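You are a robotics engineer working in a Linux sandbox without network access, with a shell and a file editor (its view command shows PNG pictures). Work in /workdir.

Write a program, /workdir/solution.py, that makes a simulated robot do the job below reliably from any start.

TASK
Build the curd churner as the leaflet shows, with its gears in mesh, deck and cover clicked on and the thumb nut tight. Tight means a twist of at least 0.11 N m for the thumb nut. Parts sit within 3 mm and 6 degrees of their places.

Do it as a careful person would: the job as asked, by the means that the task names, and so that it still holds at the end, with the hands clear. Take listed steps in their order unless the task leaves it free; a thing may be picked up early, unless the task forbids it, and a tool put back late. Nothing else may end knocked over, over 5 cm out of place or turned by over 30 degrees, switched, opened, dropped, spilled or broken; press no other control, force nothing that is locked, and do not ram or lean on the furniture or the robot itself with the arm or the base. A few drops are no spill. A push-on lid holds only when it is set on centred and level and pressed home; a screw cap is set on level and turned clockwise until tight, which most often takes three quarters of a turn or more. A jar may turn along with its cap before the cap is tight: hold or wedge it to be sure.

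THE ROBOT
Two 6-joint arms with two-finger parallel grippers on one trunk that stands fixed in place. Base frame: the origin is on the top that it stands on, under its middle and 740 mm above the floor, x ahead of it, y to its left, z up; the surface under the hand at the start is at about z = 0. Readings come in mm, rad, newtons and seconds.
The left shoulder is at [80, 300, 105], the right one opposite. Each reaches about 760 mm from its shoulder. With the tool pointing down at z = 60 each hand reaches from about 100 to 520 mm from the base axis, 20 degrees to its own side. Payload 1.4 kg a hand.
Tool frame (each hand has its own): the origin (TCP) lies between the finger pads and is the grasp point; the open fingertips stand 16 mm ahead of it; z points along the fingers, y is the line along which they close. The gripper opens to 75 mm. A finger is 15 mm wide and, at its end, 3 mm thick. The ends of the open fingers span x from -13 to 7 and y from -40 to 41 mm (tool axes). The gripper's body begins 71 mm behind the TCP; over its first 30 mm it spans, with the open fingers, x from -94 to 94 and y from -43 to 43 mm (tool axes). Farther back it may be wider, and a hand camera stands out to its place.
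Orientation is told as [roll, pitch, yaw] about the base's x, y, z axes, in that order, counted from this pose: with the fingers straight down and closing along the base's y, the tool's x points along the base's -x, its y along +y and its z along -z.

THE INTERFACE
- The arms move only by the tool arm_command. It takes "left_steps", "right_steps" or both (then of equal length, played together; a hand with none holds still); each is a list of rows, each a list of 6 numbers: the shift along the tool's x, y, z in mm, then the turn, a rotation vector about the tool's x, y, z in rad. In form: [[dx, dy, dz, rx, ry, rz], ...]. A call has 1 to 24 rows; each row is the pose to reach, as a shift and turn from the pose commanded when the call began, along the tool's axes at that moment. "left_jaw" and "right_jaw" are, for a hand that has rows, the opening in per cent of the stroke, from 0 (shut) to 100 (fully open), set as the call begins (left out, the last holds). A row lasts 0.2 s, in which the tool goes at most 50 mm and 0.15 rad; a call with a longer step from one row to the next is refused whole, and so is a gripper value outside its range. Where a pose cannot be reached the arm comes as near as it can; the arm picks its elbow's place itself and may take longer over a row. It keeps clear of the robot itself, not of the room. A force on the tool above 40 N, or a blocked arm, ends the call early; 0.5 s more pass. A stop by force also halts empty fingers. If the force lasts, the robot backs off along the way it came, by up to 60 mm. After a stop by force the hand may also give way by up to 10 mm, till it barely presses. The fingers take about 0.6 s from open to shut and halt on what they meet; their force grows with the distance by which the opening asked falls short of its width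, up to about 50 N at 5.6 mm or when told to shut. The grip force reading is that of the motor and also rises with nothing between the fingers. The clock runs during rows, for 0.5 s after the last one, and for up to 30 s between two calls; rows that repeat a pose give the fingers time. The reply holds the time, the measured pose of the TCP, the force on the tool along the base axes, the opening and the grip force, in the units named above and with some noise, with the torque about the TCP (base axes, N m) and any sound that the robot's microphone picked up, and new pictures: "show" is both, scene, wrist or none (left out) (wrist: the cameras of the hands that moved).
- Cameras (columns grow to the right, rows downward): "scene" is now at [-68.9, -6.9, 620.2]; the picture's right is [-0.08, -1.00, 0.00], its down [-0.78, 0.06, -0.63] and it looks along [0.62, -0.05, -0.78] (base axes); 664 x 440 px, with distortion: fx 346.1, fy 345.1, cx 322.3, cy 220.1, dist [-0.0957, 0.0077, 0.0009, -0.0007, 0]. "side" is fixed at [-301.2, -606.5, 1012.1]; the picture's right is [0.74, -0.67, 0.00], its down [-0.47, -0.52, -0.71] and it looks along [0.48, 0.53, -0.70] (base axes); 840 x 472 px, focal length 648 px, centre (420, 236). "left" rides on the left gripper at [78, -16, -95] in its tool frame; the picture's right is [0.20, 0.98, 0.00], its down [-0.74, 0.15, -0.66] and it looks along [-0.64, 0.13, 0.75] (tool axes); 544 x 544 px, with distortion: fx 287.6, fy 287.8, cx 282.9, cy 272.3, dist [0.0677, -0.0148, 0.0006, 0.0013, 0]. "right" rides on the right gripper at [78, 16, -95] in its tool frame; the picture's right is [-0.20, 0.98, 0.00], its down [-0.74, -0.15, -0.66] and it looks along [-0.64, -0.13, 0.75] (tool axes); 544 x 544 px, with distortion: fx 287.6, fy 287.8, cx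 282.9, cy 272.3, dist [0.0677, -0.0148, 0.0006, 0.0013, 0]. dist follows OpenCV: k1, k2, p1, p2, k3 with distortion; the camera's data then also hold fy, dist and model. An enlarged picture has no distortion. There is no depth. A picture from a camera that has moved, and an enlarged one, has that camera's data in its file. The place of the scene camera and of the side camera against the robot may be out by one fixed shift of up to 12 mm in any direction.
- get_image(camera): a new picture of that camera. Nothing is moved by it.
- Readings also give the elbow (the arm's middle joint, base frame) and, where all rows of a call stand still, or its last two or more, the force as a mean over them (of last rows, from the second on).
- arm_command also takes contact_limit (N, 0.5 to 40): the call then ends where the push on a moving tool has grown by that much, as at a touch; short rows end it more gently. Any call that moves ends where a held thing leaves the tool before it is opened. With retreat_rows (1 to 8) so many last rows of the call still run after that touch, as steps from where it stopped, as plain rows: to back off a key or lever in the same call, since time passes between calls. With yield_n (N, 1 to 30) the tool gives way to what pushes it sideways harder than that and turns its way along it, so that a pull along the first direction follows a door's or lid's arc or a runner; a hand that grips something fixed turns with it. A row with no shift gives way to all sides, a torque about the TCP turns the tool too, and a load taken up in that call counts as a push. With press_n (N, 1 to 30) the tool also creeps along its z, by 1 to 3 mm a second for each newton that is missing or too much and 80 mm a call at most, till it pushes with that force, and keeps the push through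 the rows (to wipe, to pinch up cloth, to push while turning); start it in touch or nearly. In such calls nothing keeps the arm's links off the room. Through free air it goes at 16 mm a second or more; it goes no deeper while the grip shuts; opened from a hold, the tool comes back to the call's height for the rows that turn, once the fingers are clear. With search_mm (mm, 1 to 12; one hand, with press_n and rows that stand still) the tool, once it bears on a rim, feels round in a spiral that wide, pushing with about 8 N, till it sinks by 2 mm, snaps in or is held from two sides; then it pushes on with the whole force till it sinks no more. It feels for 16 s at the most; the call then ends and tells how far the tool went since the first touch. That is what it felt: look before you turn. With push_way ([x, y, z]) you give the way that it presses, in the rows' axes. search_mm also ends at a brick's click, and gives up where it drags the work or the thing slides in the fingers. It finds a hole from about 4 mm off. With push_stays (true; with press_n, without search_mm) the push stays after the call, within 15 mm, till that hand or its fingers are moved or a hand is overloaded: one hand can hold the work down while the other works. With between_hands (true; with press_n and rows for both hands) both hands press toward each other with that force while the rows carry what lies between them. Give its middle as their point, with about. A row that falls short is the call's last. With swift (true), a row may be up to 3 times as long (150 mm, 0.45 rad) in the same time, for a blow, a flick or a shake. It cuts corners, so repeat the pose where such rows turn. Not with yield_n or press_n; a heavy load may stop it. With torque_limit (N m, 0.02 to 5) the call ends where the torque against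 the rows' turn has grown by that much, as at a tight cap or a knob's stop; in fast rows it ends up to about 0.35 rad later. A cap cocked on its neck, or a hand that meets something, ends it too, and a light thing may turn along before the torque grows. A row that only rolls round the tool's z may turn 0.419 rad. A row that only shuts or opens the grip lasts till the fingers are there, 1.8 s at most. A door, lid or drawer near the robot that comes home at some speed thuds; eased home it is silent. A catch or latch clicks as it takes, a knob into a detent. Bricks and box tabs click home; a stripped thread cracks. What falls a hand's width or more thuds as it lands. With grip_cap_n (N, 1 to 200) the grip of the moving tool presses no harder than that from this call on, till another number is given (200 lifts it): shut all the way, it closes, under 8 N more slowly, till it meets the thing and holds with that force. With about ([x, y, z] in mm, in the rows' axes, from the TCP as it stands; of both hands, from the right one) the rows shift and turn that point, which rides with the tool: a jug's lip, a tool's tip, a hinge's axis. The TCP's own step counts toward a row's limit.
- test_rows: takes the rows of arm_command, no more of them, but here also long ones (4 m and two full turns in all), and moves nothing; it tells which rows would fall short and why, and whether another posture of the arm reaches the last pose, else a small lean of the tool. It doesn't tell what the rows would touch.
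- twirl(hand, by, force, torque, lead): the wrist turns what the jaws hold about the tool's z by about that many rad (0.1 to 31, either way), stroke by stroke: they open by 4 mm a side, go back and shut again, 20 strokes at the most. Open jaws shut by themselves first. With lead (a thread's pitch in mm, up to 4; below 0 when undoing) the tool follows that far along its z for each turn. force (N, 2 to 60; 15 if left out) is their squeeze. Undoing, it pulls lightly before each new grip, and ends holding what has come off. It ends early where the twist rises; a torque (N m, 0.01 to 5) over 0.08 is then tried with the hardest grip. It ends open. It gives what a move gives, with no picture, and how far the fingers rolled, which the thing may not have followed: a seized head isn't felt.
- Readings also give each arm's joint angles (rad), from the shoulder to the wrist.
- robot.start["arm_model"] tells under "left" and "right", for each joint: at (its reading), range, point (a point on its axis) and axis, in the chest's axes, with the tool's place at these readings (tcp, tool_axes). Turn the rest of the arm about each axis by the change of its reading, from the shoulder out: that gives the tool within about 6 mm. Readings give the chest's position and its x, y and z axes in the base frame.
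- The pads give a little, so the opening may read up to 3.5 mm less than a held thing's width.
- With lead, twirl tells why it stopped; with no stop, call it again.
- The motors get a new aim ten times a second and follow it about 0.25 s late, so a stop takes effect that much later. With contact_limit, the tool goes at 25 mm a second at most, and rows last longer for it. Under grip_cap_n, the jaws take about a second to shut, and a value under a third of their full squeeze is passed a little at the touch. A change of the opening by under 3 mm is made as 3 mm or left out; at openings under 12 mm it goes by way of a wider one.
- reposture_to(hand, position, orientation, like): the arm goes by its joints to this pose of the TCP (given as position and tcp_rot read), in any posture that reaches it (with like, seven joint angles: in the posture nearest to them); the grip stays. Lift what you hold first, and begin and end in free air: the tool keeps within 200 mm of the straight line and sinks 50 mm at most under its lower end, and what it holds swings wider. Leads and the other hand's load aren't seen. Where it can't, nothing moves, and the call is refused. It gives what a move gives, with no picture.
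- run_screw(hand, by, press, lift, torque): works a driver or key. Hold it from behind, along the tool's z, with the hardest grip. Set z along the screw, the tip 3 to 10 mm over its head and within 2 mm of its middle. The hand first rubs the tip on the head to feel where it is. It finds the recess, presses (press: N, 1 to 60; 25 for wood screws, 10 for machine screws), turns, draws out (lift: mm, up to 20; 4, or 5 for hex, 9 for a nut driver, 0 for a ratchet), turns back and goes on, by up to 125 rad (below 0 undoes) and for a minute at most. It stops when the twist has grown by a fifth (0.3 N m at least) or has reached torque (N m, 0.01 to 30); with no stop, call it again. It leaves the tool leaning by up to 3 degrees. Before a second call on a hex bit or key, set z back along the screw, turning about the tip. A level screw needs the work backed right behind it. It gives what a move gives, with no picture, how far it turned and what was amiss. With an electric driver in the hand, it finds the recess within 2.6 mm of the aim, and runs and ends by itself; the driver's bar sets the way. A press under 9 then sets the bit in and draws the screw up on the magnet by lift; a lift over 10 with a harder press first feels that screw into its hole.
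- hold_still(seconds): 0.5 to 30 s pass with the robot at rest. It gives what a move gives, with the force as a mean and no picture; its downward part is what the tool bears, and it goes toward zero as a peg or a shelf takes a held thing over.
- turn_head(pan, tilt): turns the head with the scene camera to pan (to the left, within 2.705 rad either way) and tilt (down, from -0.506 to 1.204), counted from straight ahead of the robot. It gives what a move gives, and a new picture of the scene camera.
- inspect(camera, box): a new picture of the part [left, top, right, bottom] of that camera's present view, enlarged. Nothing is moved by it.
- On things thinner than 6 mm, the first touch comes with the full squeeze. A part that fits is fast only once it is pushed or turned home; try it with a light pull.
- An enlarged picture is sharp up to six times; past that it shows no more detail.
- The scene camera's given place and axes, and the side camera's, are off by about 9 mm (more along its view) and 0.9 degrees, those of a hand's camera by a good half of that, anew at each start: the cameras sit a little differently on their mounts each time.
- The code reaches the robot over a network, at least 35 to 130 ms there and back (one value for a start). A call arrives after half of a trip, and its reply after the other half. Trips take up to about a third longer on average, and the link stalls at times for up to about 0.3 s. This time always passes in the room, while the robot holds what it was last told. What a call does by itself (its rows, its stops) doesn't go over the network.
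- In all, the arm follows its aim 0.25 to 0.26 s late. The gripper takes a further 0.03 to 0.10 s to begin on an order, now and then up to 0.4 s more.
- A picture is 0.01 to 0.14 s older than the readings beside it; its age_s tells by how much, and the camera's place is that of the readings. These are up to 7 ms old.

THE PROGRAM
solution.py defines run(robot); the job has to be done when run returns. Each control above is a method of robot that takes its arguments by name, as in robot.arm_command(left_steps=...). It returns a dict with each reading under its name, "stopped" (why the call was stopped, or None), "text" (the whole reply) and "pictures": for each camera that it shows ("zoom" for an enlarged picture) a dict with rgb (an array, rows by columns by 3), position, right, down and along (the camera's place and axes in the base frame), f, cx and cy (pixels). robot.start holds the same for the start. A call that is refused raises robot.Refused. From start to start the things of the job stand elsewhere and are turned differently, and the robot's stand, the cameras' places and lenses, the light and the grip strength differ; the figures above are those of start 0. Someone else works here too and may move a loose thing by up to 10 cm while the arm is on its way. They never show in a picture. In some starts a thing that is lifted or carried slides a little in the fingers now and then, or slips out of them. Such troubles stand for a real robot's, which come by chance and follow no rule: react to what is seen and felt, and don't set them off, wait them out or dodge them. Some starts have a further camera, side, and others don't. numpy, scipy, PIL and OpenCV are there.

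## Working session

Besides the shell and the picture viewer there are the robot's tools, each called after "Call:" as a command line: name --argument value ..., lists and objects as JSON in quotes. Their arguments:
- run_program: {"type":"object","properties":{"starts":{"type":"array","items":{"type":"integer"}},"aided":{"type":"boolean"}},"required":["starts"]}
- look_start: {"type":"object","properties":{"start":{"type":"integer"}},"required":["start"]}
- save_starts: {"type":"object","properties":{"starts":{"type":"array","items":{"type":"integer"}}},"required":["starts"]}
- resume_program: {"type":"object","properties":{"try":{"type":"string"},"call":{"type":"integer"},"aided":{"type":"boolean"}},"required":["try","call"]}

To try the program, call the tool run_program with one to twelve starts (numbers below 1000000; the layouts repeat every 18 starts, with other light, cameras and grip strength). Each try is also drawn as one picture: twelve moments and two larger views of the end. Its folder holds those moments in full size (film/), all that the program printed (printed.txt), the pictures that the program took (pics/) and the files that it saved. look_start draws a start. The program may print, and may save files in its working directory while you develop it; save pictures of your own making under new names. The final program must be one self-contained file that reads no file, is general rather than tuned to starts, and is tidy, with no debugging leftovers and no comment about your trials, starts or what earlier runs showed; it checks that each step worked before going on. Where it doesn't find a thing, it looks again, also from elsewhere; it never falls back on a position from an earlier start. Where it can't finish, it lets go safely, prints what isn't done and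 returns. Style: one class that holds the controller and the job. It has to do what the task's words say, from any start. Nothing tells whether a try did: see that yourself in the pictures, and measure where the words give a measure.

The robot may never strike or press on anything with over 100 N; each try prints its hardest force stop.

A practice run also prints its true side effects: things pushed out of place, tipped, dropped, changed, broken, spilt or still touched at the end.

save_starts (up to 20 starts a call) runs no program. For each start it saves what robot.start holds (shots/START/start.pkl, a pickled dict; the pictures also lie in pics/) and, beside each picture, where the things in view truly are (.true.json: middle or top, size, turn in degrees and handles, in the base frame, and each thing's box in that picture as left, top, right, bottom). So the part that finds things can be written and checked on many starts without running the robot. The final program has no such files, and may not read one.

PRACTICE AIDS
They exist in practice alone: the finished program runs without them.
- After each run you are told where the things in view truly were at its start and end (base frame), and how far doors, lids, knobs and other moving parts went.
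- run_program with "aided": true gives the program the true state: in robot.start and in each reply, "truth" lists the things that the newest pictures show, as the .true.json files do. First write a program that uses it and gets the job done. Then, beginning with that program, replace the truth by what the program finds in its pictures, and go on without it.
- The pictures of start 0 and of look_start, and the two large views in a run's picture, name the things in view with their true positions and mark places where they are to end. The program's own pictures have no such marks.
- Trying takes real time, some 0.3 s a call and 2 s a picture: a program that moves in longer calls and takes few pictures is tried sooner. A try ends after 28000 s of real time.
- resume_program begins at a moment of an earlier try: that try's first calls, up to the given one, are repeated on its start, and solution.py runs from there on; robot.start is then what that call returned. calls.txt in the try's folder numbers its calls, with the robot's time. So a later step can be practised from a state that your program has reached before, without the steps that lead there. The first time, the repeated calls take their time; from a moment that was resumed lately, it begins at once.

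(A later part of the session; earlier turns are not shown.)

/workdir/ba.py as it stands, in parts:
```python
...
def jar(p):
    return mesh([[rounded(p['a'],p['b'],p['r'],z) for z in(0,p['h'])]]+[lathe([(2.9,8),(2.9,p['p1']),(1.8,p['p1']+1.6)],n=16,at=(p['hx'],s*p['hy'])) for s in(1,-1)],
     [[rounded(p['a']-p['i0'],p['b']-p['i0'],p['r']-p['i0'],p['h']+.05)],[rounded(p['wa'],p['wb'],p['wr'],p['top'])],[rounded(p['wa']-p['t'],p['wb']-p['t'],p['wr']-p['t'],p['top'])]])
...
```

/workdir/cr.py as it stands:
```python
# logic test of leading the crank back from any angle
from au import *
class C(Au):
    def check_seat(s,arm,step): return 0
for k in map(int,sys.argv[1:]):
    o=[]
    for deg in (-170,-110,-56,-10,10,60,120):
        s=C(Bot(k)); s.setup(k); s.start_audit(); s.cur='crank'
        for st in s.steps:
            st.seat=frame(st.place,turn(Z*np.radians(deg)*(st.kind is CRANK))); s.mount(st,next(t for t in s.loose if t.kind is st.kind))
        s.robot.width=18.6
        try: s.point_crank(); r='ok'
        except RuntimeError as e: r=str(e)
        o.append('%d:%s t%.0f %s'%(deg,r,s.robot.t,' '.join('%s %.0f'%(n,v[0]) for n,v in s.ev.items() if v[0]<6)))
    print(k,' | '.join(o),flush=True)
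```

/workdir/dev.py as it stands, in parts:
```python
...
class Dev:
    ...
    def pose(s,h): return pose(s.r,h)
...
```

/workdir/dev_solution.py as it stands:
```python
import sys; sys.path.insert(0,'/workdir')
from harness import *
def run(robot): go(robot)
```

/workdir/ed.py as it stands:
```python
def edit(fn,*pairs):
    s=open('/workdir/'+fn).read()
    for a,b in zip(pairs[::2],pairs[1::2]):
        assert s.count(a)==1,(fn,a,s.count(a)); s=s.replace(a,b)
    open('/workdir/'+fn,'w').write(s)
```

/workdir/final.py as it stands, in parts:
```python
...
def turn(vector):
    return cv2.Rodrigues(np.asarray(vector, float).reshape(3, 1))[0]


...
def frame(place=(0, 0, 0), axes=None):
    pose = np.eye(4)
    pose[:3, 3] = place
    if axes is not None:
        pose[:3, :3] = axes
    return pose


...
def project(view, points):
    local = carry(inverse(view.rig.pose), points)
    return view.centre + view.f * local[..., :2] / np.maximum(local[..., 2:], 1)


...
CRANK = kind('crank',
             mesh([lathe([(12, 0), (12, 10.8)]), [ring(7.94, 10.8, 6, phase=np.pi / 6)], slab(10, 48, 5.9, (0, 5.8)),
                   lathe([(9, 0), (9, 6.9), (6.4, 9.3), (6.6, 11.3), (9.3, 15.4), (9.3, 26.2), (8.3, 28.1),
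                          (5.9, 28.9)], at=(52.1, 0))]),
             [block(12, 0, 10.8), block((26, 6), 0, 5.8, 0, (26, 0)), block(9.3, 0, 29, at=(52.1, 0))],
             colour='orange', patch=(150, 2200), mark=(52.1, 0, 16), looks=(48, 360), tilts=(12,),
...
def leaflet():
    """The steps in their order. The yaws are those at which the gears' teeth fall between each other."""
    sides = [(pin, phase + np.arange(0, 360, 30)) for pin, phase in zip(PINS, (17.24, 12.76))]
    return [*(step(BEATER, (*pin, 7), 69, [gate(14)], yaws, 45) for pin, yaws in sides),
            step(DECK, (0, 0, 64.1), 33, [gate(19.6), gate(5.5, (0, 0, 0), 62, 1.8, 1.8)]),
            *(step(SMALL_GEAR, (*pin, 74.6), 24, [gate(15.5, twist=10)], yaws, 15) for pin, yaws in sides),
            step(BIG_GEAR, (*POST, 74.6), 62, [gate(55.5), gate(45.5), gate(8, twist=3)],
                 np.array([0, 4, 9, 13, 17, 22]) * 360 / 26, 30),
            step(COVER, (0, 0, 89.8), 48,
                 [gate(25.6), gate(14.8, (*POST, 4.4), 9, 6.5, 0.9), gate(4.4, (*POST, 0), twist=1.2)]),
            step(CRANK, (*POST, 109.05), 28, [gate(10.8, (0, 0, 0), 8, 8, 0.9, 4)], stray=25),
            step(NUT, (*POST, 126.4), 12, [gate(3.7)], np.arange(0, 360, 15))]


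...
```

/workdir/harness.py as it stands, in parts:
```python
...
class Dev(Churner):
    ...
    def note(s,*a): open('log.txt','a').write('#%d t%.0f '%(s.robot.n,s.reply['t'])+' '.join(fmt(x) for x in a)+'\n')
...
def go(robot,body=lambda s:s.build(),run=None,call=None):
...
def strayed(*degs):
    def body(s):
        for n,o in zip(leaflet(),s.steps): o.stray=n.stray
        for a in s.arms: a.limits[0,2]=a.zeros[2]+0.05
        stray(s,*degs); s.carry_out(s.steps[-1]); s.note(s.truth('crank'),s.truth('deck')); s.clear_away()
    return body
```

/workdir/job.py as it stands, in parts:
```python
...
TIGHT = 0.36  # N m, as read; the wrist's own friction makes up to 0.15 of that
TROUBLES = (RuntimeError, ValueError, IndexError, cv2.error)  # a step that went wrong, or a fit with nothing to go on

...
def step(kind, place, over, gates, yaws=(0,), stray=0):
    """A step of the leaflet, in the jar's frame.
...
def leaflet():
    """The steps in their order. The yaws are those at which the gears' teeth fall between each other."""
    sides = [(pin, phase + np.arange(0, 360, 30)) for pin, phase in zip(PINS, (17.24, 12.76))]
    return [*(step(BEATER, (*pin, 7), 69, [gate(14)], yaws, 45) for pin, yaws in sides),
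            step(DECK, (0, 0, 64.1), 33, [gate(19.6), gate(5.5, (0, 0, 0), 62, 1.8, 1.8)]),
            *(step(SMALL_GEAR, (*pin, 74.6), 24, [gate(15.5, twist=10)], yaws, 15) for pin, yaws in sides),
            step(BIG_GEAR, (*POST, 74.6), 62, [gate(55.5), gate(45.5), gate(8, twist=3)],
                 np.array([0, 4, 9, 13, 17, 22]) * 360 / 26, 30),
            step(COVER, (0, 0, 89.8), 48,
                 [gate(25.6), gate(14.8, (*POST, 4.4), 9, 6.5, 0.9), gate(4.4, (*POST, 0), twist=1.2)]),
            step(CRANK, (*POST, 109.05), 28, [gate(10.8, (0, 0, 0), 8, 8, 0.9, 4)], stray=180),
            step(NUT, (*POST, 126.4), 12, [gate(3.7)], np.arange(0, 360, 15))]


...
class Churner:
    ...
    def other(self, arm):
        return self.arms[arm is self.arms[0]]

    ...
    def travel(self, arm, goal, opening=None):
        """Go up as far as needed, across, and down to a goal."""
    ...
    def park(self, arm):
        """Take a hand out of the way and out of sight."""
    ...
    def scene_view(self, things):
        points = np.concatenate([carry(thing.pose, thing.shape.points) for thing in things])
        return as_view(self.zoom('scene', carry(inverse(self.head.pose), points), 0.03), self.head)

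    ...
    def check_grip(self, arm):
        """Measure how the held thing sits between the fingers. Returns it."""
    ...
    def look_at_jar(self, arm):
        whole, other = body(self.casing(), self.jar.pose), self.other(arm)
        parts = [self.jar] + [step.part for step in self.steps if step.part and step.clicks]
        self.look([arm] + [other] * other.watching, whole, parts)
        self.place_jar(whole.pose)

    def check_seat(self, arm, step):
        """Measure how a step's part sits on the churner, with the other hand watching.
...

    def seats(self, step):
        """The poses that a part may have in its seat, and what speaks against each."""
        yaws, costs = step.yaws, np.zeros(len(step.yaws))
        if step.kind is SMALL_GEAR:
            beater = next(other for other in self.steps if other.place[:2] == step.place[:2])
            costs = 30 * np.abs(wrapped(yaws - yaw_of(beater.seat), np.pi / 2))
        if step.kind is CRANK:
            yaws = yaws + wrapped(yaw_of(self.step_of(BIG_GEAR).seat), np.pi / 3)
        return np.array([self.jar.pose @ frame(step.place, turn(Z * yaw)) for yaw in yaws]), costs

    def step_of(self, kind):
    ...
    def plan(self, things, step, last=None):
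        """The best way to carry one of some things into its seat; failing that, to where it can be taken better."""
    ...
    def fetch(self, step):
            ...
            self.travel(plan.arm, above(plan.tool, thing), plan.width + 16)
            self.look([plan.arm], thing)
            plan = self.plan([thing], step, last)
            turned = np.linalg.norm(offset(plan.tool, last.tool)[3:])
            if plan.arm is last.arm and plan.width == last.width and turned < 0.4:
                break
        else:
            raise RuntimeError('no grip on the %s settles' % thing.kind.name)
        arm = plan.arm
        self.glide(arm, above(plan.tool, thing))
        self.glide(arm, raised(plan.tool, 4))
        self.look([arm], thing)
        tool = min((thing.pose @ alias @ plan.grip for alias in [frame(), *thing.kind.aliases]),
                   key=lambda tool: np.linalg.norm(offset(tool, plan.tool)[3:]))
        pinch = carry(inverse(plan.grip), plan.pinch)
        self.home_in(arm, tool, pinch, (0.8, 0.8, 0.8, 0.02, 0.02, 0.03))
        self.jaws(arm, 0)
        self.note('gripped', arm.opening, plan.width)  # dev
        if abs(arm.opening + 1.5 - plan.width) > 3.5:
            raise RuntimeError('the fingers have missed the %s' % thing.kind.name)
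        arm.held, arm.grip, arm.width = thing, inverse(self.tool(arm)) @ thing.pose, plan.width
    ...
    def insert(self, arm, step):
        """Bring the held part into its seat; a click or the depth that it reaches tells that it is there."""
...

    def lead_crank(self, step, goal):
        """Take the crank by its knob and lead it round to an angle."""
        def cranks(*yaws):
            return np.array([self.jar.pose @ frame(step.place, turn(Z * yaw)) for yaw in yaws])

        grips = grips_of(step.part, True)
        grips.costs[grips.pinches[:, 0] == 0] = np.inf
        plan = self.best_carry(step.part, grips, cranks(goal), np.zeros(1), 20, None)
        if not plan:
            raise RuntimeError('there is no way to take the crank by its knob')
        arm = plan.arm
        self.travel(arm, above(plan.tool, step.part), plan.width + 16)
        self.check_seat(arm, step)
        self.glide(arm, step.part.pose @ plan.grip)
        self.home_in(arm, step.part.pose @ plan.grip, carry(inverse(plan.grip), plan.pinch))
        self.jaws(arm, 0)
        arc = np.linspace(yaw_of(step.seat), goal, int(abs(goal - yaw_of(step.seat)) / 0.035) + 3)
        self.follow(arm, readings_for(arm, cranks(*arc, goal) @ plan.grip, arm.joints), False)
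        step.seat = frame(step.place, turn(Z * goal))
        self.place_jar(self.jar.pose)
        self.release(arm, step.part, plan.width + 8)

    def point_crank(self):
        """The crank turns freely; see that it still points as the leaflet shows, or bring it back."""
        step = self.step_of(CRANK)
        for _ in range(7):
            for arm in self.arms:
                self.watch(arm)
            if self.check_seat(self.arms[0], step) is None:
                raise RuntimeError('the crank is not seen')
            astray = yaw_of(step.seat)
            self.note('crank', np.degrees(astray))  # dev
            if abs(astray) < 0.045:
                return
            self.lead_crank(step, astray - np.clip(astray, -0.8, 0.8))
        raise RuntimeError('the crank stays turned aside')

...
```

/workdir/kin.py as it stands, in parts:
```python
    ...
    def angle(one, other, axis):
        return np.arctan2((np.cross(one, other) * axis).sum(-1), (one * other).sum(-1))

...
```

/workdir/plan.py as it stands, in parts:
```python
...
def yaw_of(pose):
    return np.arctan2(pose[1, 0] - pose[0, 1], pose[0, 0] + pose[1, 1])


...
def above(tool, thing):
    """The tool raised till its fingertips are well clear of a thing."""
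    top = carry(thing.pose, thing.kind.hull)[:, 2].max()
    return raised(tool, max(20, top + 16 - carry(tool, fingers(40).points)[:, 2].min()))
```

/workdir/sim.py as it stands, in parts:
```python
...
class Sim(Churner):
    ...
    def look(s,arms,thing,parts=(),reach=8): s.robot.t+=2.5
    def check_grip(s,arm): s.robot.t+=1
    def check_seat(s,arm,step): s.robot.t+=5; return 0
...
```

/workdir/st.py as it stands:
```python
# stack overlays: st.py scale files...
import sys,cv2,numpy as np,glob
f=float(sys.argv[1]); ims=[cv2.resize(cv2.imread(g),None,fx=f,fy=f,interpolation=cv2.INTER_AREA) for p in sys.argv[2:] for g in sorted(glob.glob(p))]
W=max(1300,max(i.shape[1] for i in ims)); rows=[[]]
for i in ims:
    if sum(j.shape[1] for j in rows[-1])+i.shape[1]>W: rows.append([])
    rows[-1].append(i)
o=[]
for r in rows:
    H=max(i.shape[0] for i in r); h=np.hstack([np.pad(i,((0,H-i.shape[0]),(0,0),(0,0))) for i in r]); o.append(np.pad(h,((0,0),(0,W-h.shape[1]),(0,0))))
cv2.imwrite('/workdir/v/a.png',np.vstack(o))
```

View /workdir/runs/051_start101/film.png

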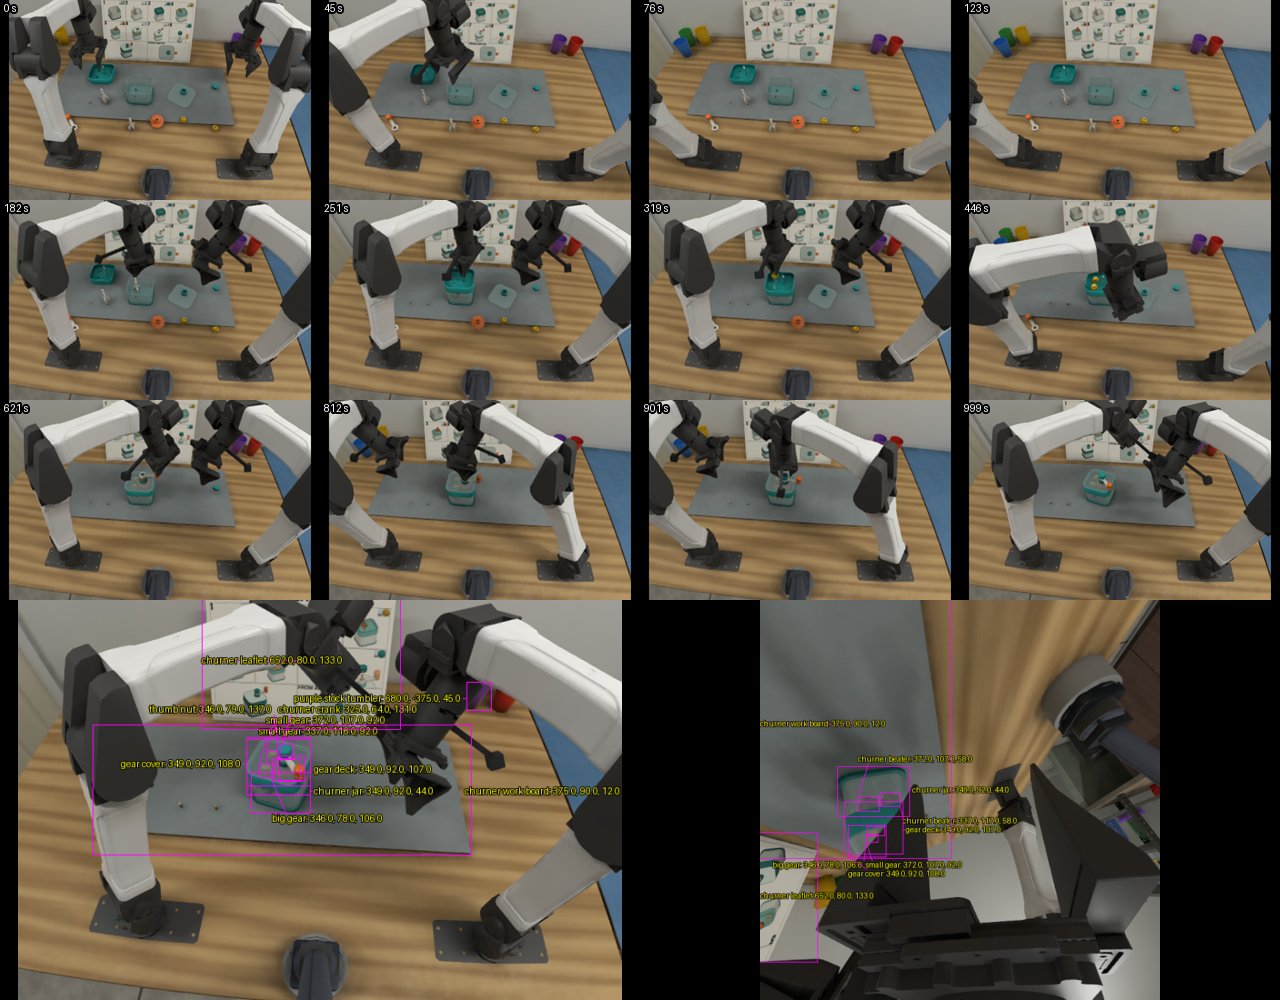

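```bash
cd /workdir && python st.py 0.8 'runs/051_start101/o102*' 'runs/051_start101/o106*' 'runs/051_start101/o108*' && cat vis.py | sed -n 95,287p
```

```text
            new += [np.c_[here + low, ahead + low, ahead + low + n], np.c_[here + low, ahead + low + n, here + low + n]]
        faces += new
        opaque += [index < len(solids) and top > 0] * n * len(new)
    points, faces = np.array(points), np.concatenate(faces)
    corners = points[faces]
    normals = unit(np.cross(corners[:, 1] - corners[:, 0], corners[:, 2] - corners[:, 0]))
    beside = {}
    for index, (a, b, c) in enumerate(faces.tolist()):
        for pair in ((a, b), (b, c), (c, a)):
            beside.setdefault((min(pair), max(pair)), []).append(index)
    edges = np.array([pair + (near[0], near[-1]) for pair, near in beside.items()])
    bend = np.where(edges[:, 2] == edges[:, 3], -1, (normals[edges[:, 2]] * normals[edges[:, 3]]).sum(1))
    keep = bend < 0.9999
    return Record(points=points, faces=faces, normals=normals, opaque=np.array(opaque),
                  edges=edges[keep], sharp=bend[keep] < crease)


def merged(bodies, origin):
    """One mesh out of the bodies' meshes, in the frame of the given pose."""
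    points, faces, normals, edges = [], [], [], []
    for body in bodies:
        pose, first_point, first_face = inverse(origin) @ body.pose, sum(map(len, points)), sum(map(len, faces))
        points.append(carry(pose, body.shape.points))
        faces.append(body.shape.faces + first_point)
        normals.append(body.shape.normals @ pose[:3, :3].T)
        edges.append(body.shape.edges + [first_point, first_point, first_face, first_face])
    points, faces, normals, edges, opaque, sharp = map(np.concatenate, (
        points, faces, normals, edges, [body.shape.opaque for body in bodies], [body.shape.sharp for body in bodies]))
    return Record(points=points, faces=faces, normals=normals, opaque=opaque, edges=edges, sharp=sharp)


def rig_at(pose, info=None, **more):
    """A camera's place; with an information matrix, fits may move it."""
    return Record(pose=pose, guess=pose, info=info, rides=None, **more)


def as_view(picture, rig=None):
    """A picture made ready for measuring: brightness and two colour channels on a log scale."""
    tone = np.log(picture['rgb'].astype(np.float32) + 16)
    tone = tone @ np.float32([[1 / 3, 0.8, 0.4], [1 / 3, -0.8, 0.4], [1 / 3, 0, -0.8]])
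    left, _, right = np.linalg.svd(np.array([picture[name] for name in ('right', 'down', 'along')]).T)
    read = frame(picture['position'], left @ right)
    return Record(rgb=picture['rgb'], tone=tone, f=picture['f'], centre=np.array([picture['cx'], picture['cy']]),
                  size=np.array(tone.shape[1::-1]), read=read, rig=rig or rig_at(read))


def project(view, points):
    local = carry(inverse(view.rig.pose), points)
    return view.centre + view.f * local[..., :2] / np.maximum(local[..., 2:], 1)


def hidden(eye, points, bodies, slack=0.5):
    """Which points the bodies hide from the eye."""
    rays, covered = (points - eye).astype(np.float32), np.zeros(len(points), bool)
    length = np.linalg.norm(rays, axis=1)
    for body in bodies:
        corner = (carry(body.pose, body.shape.points) - eye).astype(np.float32)
        middle = (corner.min(0) + corner.max(0)) / 2
        near = np.linalg.norm(np.cross(rays, middle), axis=1) / length < np.linalg.norm(corner - middle, axis=1).max()
        a, b, c = corner[body.shape.faces[body.shape.opaque]].transpose(1, 0, 2)
        sides = np.stack([np.cross(b, a), np.cross(c, b), np.cross(a, c)])
        volume = (sides[0] * c).sum(1)
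        sides, volume = sides[:, volume > 1e-3], volume[volume > 1e-3]
        near &= ~covered
        if near.any() and len(volume):
            share = sides @ rays[near].T
            ahead = share.sum(0) * (1 - slack / length[near]) > volume[:, None]
            covered[near] = ((share.min(0) > 0) & ahead).any(0)
    return covered


def outline(view, body, others=(), spacing=5.0):
    """Samples of the edges of a body that a view shows: points and directions in the body's frame."""
    shape = body.shape
    eye = carry(inverse(body.pose), view.rig.pose[:3, 3])
    front = (shape.normals * (eye - shape.points[shape.faces[:, 0]])).sum(1) > 0
    one, two = front[shape.edges[:, 2]], front[shape.edges[:, 3]]
    shown = (one != two) | (shape.sharp & one)
    edges = shape.edges[shown]
    pixels = project(view, carry(body.pose, shape.points))
    length = np.linalg.norm(pixels[edges[:, 1]] - pixels[edges[:, 0]], axis=1).clip(1e-6, 4000)
    total = np.cumsum(length)
    marks = np.arange(spacing / 2, total[-1] if len(total) else 0, spacing)
    which = np.searchsorted(total, marks)
    part = 1 - (total[which] - marks) / length[which]
    start, way = shape.points[edges[which, 0]], shape.points[edges[which, 1]] - shape.points[edges[which, 0]]
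    points = start + part[:, None] * way
    world = carry(body.pose, points)
    pixels = project(view, world)
    keep = ((pixels > 4) & (pixels < view.size - 5)).all(1) & (carry(inverse(view.rig.pose), world)[:, 2] > 20)
    keep[keep] = ~hidden(view.rig.pose[:3, 3], world[keep], [body, *(other for other in others if other is not body)])
    return Record(points=points[keep], ways=unit(way[keep]))


def edge_pixels(view, pose, samples):
    world = carry(pose, samples.points)
    pixels = project(view, world)
    along = unit(project(view, world + 0.01 * samples.ways @ pose[:3, :3].T) - pixels)
    return pixels, np.c_[-along[:, 1], along[:, 0]]


def edge_offsets(view, pixels, normals, reach):
    """For each sample: how far along its normal the picture has an edge, and how clear that edge is."""
    steps = np.arange(-np.ceil(2 * reach) - 2, np.ceil(2 * reach) + 2.1)
    along = np.c_[normals[:, 1], -normals[:, 0]]
    profile = 0
    for slide in (-2, -1, 0, 1, 2):
        spots = (pixels + slide * along)[:, None] + steps[:, None] * normals[:, None] - 0.5
        profile = profile + cv2.remap(view.tone, spots.astype(np.float32), None, cv2.INTER_LINEAR,
                                      borderMode=cv2.BORDER_REPLICATE) / 5
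    profile = cv2.GaussianBlur(profile, (5, 1), 0.8)
    slope = np.linalg.norm(profile[:, 2:] - profile[:, :-2], axis=2)
    before, middle, after = slope[:, :-2], slope[:, 1:-1], slope[:, 2:]
    clear = middle ** 2 / (middle ** 2 + 0.04 ** 2)
    merit = ((middle >= before) & (middle > after)) * clear * middle ** 0.3 * np.exp(-0.5 * (steps[2:-2] / reach) ** 2)
    rows, best = np.arange(len(pixels)), merit.argmax(1)
    before, middle, after = before[rows, best], middle[rows, best], after[rows, best]
    fine = 0.5 * (before - after) / np.minimum(before - 2 * middle + after, -1e-6)
    return steps[2:-2][best] + fine.clip(-0.5, 0.5), clear[rows, best] * (merit[rows, best] > 0)


def spread(shift, angle):
    """Information matrix for a pose known to so many mm and degrees (one number, or one for each axis)."""
    return np.diag(np.r_[np.ones(3) * shift, np.ones(3) * np.radians(angle)] ** -2.0)


def settle(views, bodies, reaches, blinds=(), spacing=5.0):
    """Fit the poses of the bodies and cameras that have a prior to the edges in the views.

    Views of one camera share a rig. Each fitted pose is left with its covariance, as its doubt."""
    rigs = list({id(view.rig): view.rig for view in views}.values())
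    loose = [thing for thing in rigs + list(bodies) if thing.info is not None]
    slot = {id(thing): slice(6 * index, 6 * index + 6) for index, thing in enumerate(loose)}
    samples = {}
    for count, reach in enumerate(reaches):
        rows = []
        for view in views:
            for body in bodies:
                if count % 3 == 0:
                    samples[id(view), id(body)] = outline(view, body, [*bodies, *blinds], spacing)
                found = samples[id(view), id(body)]
                if len(found.points):
                    rows.append(edge_rows(view, body, found, reach, slot))
        matrix, pull = np.zeros((6 * len(loose),) * 2), np.zeros(6 * len(loose))
        for thing in loose:
            slopes, guess = np.zeros((6, len(pull))), thing.guess
            slopes[:, slot[id(thing)]] = np.eye(6)
            if id(thing.rides) in slot:
                guess = thing.rides.pose @ inverse(thing.rides.guess) @ guess
                slopes[:, slot[id(thing.rides)]] = -lever(thing.rides.pose[:3, 3], thing.pose[:3, 3])
            matrix += slopes.T @ thing.info @ slopes
            pull -= slopes.T @ thing.info @ offset(thing.pose, guess)
        step, total = np.zeros(len(pull)), matrix
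        if rows:
            slopes, gaps, weights, scales = (np.concatenate(column) for column in zip(*rows))
            for width in (1.2, 0.8, 0.6):
                misfit = (gaps - slopes @ step) / (width * scales)
                weighted = slopes.T * (weights * spacing / 20 / (1 + misfit ** 2) ** 2)
                total = matrix + weighted @ slopes
                step = np.linalg.solve(total, pull + weighted @ gaps)
        for thing in loose:
            thing.pose = nudged(thing.pose, step[slot[id(thing)]])
    doubt = np.linalg.inv(total)
    for thing in loose:
        thing.doubt = doubt[slot[id(thing)], slot[id(thing)]]


def edge_rows(view, body, samples, reach, slot):
    """Least-squares rows, in mm, that draw the samples of a body onto the edges of a view."""
    camera = view.rig.pose
    world = carry(body.pose, samples.points)
    local = carry(inverse(camera), world)
    grain = local[:, 2] / view.f
    pixels, normals = edge_pixels(view, body.pose, samples)
    span = max(1.3, min(reach / np.median(grain), 25))
    gaps, clear = edge_offsets(view, pixels, normals, span)
    push = np.c_[normals, -(normals * local[:, :2]).sum(1) / local[:, 2]] @ camera[:3, :3].T
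    slopes = np.zeros((len(gaps), 6 * len(slot)))
    for thing, sign in ((body, 1), (view.rig, -1)):
        if id(thing) in slot:
            slopes[:, slot[id(thing)]] += sign * np.c_[push, np.cross(world - thing.pose[:3, 3], push)]
    return slopes, gaps * grain, clear / ((0.5 * grain) ** 2 + 0.15 ** 2), span * grain


def agreement(view, body, others=(), spacing=4.0):
    """The share of a body's visible edges that the picture bears out, and how many samples there were."""
    samples = outline(view, body, others, spacing)
    if not len(samples.points):
        return 0.0, 0
    grain = np.linalg.norm(body.pose[:3, 3] - view.rig.pose[:3, 3]) / view.f
    span = max(1.2, 0.3 / grain)
    gaps, clear = edge_offsets(view, *edge_pixels(view, body.pose, samples), 1.5 * span)
    return float(np.mean(clear * np.exp(-0.5 * (gaps / (0.7 * span)) ** 2))), len(gaps)
```

View /workdir/v/a.png

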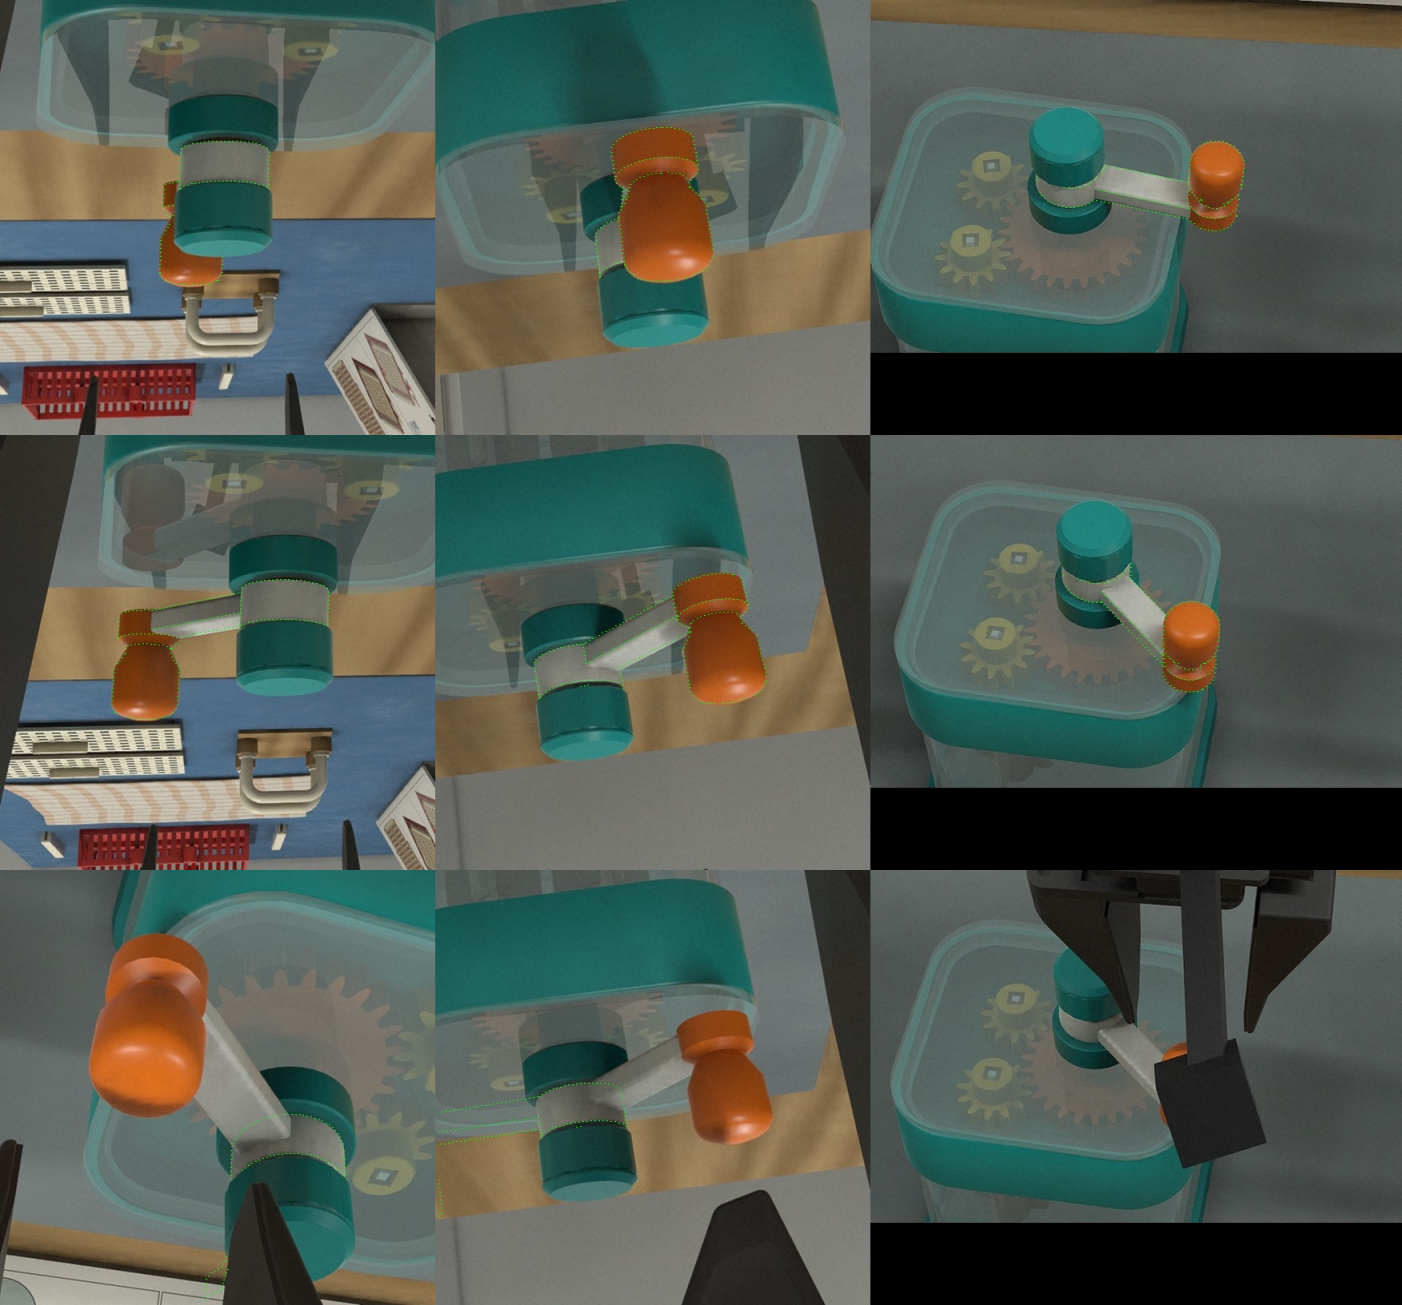

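```bash
cd /workdir && python - <<'E'
from ed import edit
edit('job.py','stray=180),','stray=25),',
'''        arm = plan.arm
        self.travel(arm, above(plan.tool, step.part), plan.width + 16)
        self.check_seat(arm, step)
''','''        arm = plan.arm
        self.park(self.other(arm))
        self.travel(arm, above(plan.tool, step.part), plan.width + 16)
        self.look_at_jar(arm)
''',
'''    def lead_crank(self, step, goal):
        """Take the crank by its knob and lead it round to an angle."""
        def cranks(*yaws):
            return np.array([self.jar.pose @ frame(step.place, turn(Z * yaw)) for yaw in yaws])

''','''    def turned(self, step, yaws):
        """The poses of a step's part in its seat, turned by some angles."""
        return np.array([self.jar.pose @ frame(step.place, turn(Z * yaw)) for yaw in yaws])

    def find_knob(self, step):
        """Roughly how the crank is turned: where on its round the head sees the most orange."""
        yaws = np.radians(np.arange(-180, 180, 2))
        poses = self.turned(step, yaws)
        view = self.scene_view([body(CRANK, pose) for pose in poses[::10]])
        blur = 5 * view.f / np.linalg.norm(self.jar.pose[:3, 3] - view.rig.pose[:3, 3])
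        columns, rows = np.clip(project(view, (poses @ [*CRANK.mark, 1])[:, :3]), 0, view.size - 1).astype(int).T
        return yaws[cv2.GaussianBlur(view.tone[..., 1], (0, 0), blur)[rows, columns].argmax()]

    def lead_crank(self, step, goal):
        """Take the crank by its knob and lead it round to an angle."""
''',
'grips, cranks(goal), np.zeros(1), 20, None)','grips, self.turned(step, [goal]), np.zeros(1), 20, None)',
'cranks(*arc, goal) @ plan.grip','self.turned(step, [*arc, goal]) @ plan.grip',
'''        return np.array([self.jar.pose @ frame(step.place, turn(Z * yaw)) for yaw in yaws]), costs
''','''        return self.turned(step, yaws), costs
''',
'''            if self.check_seat(self.arms[0], step) is None:
''','''            step.seat = frame(step.place, turn(Z * self.find_knob(step)))
            self.note('knob', np.degrees(yaw_of(step.seat)))  # dev
            if self.check_seat(self.arms[0], step) is None:
''')
s=open('job.py').read()
a=s.index('    def turned(self'); b=s.index('    def find_knob')
t=s[a:b]; s=s[:a]+s[b:]
s=s.replace('    def seats(self, step):',t+'    def seats(self, step):')
open('job.py','w').write(s)
edit('sim.py',"    def check_grip(s,arm)","    def find_knob(s,step): return yaw_of(step.seat)\n    def check_grip(s,arm)")
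E
grep -n "turned" job.py; python cr.py 8 17 > v/s1.txt 2>&1 & python cr.py 0 14; wait; cat v/s1.txt
cat > solution.py <<'E'
import sys; sys.path.insert(0,'/workdir')
from harness import *
def run(robot): go(robot,strayed(-45,-90,-130),'046_start101',544)
E
```

```text
15:    its low edge catches and centres it. With twist, the part is turned to and fro till it drops (degrees)."""
23:    over: the height above its seat at which the part is free to move sideways; yaws: how it may be turned there;
459:        turned = [spin(Z * angle, middle(thing)) for angle in (0, -0.06, 0.06)]
463:            seen = matches(scene, thing, [pose @ before for pose in turned], reach, blinds)
470:            seen = matches(view, fixed, [pose @ fixed.pose for pose in turned], reach, blinds, 0.8)
527:    def turned(self, step, yaws):
528:        """The poses of a step's part in its seat, turned by some angles."""
539:        return self.turned(step, yaws), costs
630:            turned = np.linalg.norm(offset(plan.tool, last.tool)[3:])
631:            if plan.arm is last.arm and plan.width == last.width and turned < 0.4:
675:        """The tool's pose that holds a part over its seat: shifted and tilted toward the arm, and turned."""
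854:        """Roughly how the crank is turned: where on its round the head sees the most orange."""
856:        poses = self.turned(step, yaws)
866:        plan = self.best_carry(step.part, grips, self.turned(step, [goal]), np.zeros(1), 20, None)
877:        self.follow(arm, readings_for(arm, self.turned(step, [*arc, goal]) @ plan.grip, arm.joints), False)
897:        raise RuntimeError('the crank stays turned aside')
0 -170:ok t194  | -110:ok t147  | -56:ok t104  | -10:ok t59  | 10:ok t59  | 60:ok t107  | 120:ok t155 
14 -170:ok t213  | -110:ok t164  | -56:ok t115  | -10:ok t66  | 10:ok t66  | 60:ok t114  | 120:ok t164 
8 -170:ok t210  | -110:ok t162  | -56:ok t113  | -10:ok t64  | 10:ok t63  | 60:ok t112  | 120:ok t161 
17 -170:ok t196  | -110:ok t150  | -56:ok t104  | -10:ok t60  | 10:ok t59  | 60:ok t104  | 120:ok t156 
```

Call:
resume_program --try "046_start101" --call 544 --aided true

```text
start 101: the program ran to its end; ended at 1297 s after 185 calls; force stops 0; side effects: none; picture: runs/052_start101/film.png
truly, at the start (base frame, mm): churner beater middle [192.0, 105.0, 42.0], turned 139.0 degrees; small gear middle [209.0, -210.0, 9.0], turned 79.0 degrees; churner beater middle [304.0, 229.0, 51.0], turned -2.0 degrees; small gear middle [234.0, -88.0, 18.0], turned -132.0 degrees; big gear middle [216.0, 12.0, 30.0], turned -31.0 degrees; churner crank middle [194.0, 344.0, 15.0], turned 42.0 degrees; gear deck middle [442.0, 275.0, 43.0], turned -91.0 degrees; gear cover middle [353.0, -85.0, 18.0], turned -28.0 degrees; thumb nut middle [406.0, -234.0, 17.0], turned 20.0 degrees; churner jar middle [345.0, 90.0, 44.0], turned -90.0 degrees; churner work board middle [375.0, 90.0, 12.0], turned -90.0 degrees; purple stock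 tumbler middle [680.0, -375.0, 45.0], turned 90.0 degrees; churner leaflet middle [652.0, 80.0, 133.0], turned -90.0 degrees; red stock tumbler middle [675.0, -460.0, 45.0], turned 90.0 degrees; blue stock tumbler middle [585.0, 625.0, 45.0], turned 90.0 degrees; yellow stock tumbler middle [685.0, 555.0, 45.0], turned 90.0 degrees
truly, at the end (base frame, mm): churner beater middle [358.0, 104.0, 58.0], turned 126.0 degrees; small gear middle [322.0, 106.0, 92.0], turned 115.0 degrees; churner beater middle [322.0, 106.0, 58.0], turned -58.0 degrees; small gear middle [358.0, 104.0, 92.0], turned -59.0 degrees; big gear middle [337.0, 71.0, 106.0], turned 81.0 degrees; churner crank middle [334.0, 46.0, 131.0], turned -97.0 degrees; gear deck middle [339.0, 85.0, 107.0], turned -95.0 degrees; gear cover middle [339.0, 85.0, 108.0], turned -96.0 degrees; thumb nut middle [338.0, 71.0, 137.0], turned 45.0 degrees
calls 729 real 604
```

```bash
cd /workdir && cp final_050.py solution.py; cut -c1-200 runs/052_start101/log.txt
```

```text
#550 t913 o101 look jar 65/1247 61/1141 73/1187 [0.0 -0.1 0.1 0.0 -0.0 -0.0 0.1 0.1 0.0 0.1]
#553 t913 o102 seat crank 65/151 59/238 54/247 [0.3 0.3 -0.2 0.1 2.4 -1.3 57.4 57.4 28.5 24.5]
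#553 t913 crank0 -3.47
#559 t933 o103 look jar 58/1593 79/851 [0.3 -0.1 0.0 -0.0 0.1 -0.1 0.0 -0.0 0.0 -0.0]
#574 t966 o104 look jar 61/1253 60/1104 71/1162 [0.2 -0.1 0.1 0.1 -0.1 -0.1 -0.0 -0.0 0.0 -0.0]
#577 t966 o105 seat crank 60/282 52/334 71/224 [-0.6 0.3 -0.1 -0.0 3.0 2.6 59.0 59.2 58.8 21.6]
#577 t966 crank0 -42.43
#583 t987 o106 look jar 63/1469 73/608 [-0.0 -0.2 -0.5 0.2 0.0 -0.0 0.0 0.0 0.0 -0.0]
#599 t1020 o107 look jar 61/1232 58/1114 72/1227 [0.4 -0.2 0.3 0.1 -0.1 -0.0 0.0 -0.2 0.0 -0.2]
#602 t1020 o108 seat crank 47/281 47/298 63/220 [0.0 -0.0 -0.1 0.0 2.7 2.1 35.9 34.2 50.9 18.2]
#602 t1020 crank0 -87.93
#608 t1040 o109 look jar 62/1331 78/591 [-0.0 0.0 0.0 0.0 0.1 -0.1 0.0 -0.0 0.0 0.0]
#615 t1053 crank 319,86,131 y137 t3 deck 339,82,107 y-98 t0
#615 t1053 SNAP
#615 t1053 SNAP
#619 t1069 knob -128.00
#622 t1069 o110 look jar 59/1232 57/1162 73/1194 [-0.1 -0.0 0.3 0.1 -0.0 0.0 -2.2 -1.6 0.0 -2.7]
#625 t1069 o111 seat crank 47/326 59/281 64/234 [0.0 -0.6 -0.1 -0.2 2.9 2.5 54.7 53.8 55.1 17.8]
#625 t1069 crank -125.47
#630 t1087 o112 look jar 62/1517 74/1066 [-0.0 0.1 -0.3 -0.1 -0.0 0.0 -0.0 -0.0 0.0 -0.0]
#643 t1120 knob -84.00
#646 t1120 o113 look jar 62/1228 59/1113 71/1219 [0.5 -0.2 0.2 0.1 -0.1 -0.1 -0.7 2.1 0.0 2.7]
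#649 t1120 o114 seat crank 48/292 48/301 61/195 [-0.1 0.3 -0.1 -0.0 2.8 -0.2 33.1 50.0 35.6 18.0]
#649 t1120 crank -84.21
#654 t1138 o115 look jar 63/1457 73/953 [-0.0 0.3 -0.1 -0.0 -0.0 0.0 -0.0 0.1 0.0 0.1]
#668 t1172 knob -42.00
#671 t1172 o116 look jar 61/1253 60/1099 71/1154 [0.1 0.1 0.2 0.1 -0.1 -0.1 0.0 -0.0 0.0 -0.0]
#674 t1172 o117 seat crank 58/286 48/327 69/226 [-0.5 0.3 -0.2 0.3 2.9 0.1 55.6 56.6 41.9 20.0]
#674 t1172 crank -41.93
#679 t1191 o118 look jar 54/961 71/969 [0.1 0.0 -0.1 -0.1 -0.0 0.1 -0.0 -0.0 0.0 0.0]
#691 t1223 knob -4.00
#694 t1223 o119 look jar 62/1245 61/1150 72/1197 [-0.3 0.3 0.1 0.1 0.0 0.0 -0.0 0.0 0.0 0.0]
#697 t1223 o120 seat crank 68/153 64/240 60/245 [-0.2 0.2 -0.2 0.4 2.9 0.9 62.4 31.8 62.7 22.1]
#697 t1223 crank -3.12
#702 t1241 o121 look jar 50/830 74/1039 [0.1 -0.1 0.0 0.0 -0.1 -0.0 0.0 0.0 0.0 0.0]
#715 t1270 knob -4.00
#718 t1270 o122 look jar 62/1251 61/1147 72/1198 [-0.2 0.1 -0.0 0.0 0.0 -0.0 -0.0 0.0 0.0 -0.1]
#721 t1270 o123 seat crank 67/153 62/232 64/241 [-0.2 0.3 -0.2 0.4 2.9 1.4 63.4 30.8 63.1 21.5]
#721 t1270 crank -2.55
#723 t1270 crank 334,46,131 y-97 t3 deck 339,85,107 y-95 t0
```

```bash
cd /workdir && python - <<'E'
from ed import edit
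edit('job.py','''            if abs(astray) < 0.045:
                return
            self.lead_crank(step, astray - np.clip(astray, -0.8, 0.8))
''','''            if abs(astray) < 0.06:
                return
            self.lead_crank(step, astray - np.sign(astray) * min(abs(astray) + PLAY_OF_CRANK, 0.8))
''','''TROUBLES = (''','''PLAY_OF_CRANK = 0.04  # rad by which the crank trails the fingers that lead it
TROUBLES = (''')
E
python build.py && python cr.py 8 && python sim.py 14 | cut -c1-100 && cp dev_solution.py solution.py
```

```text
unused [] lines 2023
8 -170:ok t210  | -110:ok t162  | -56:ok t113  | -10:ok t64  | 10:ok t64  | 60:ok t112  | 120:ok t161 
The churner is built and its thumb nut is tight.
14 bend 0.41 t989 calls 338 cpu 9/22 beater L 2.4 8.2 15 | beater L False 60.1 24.5 90 | SETDOWN [39
```

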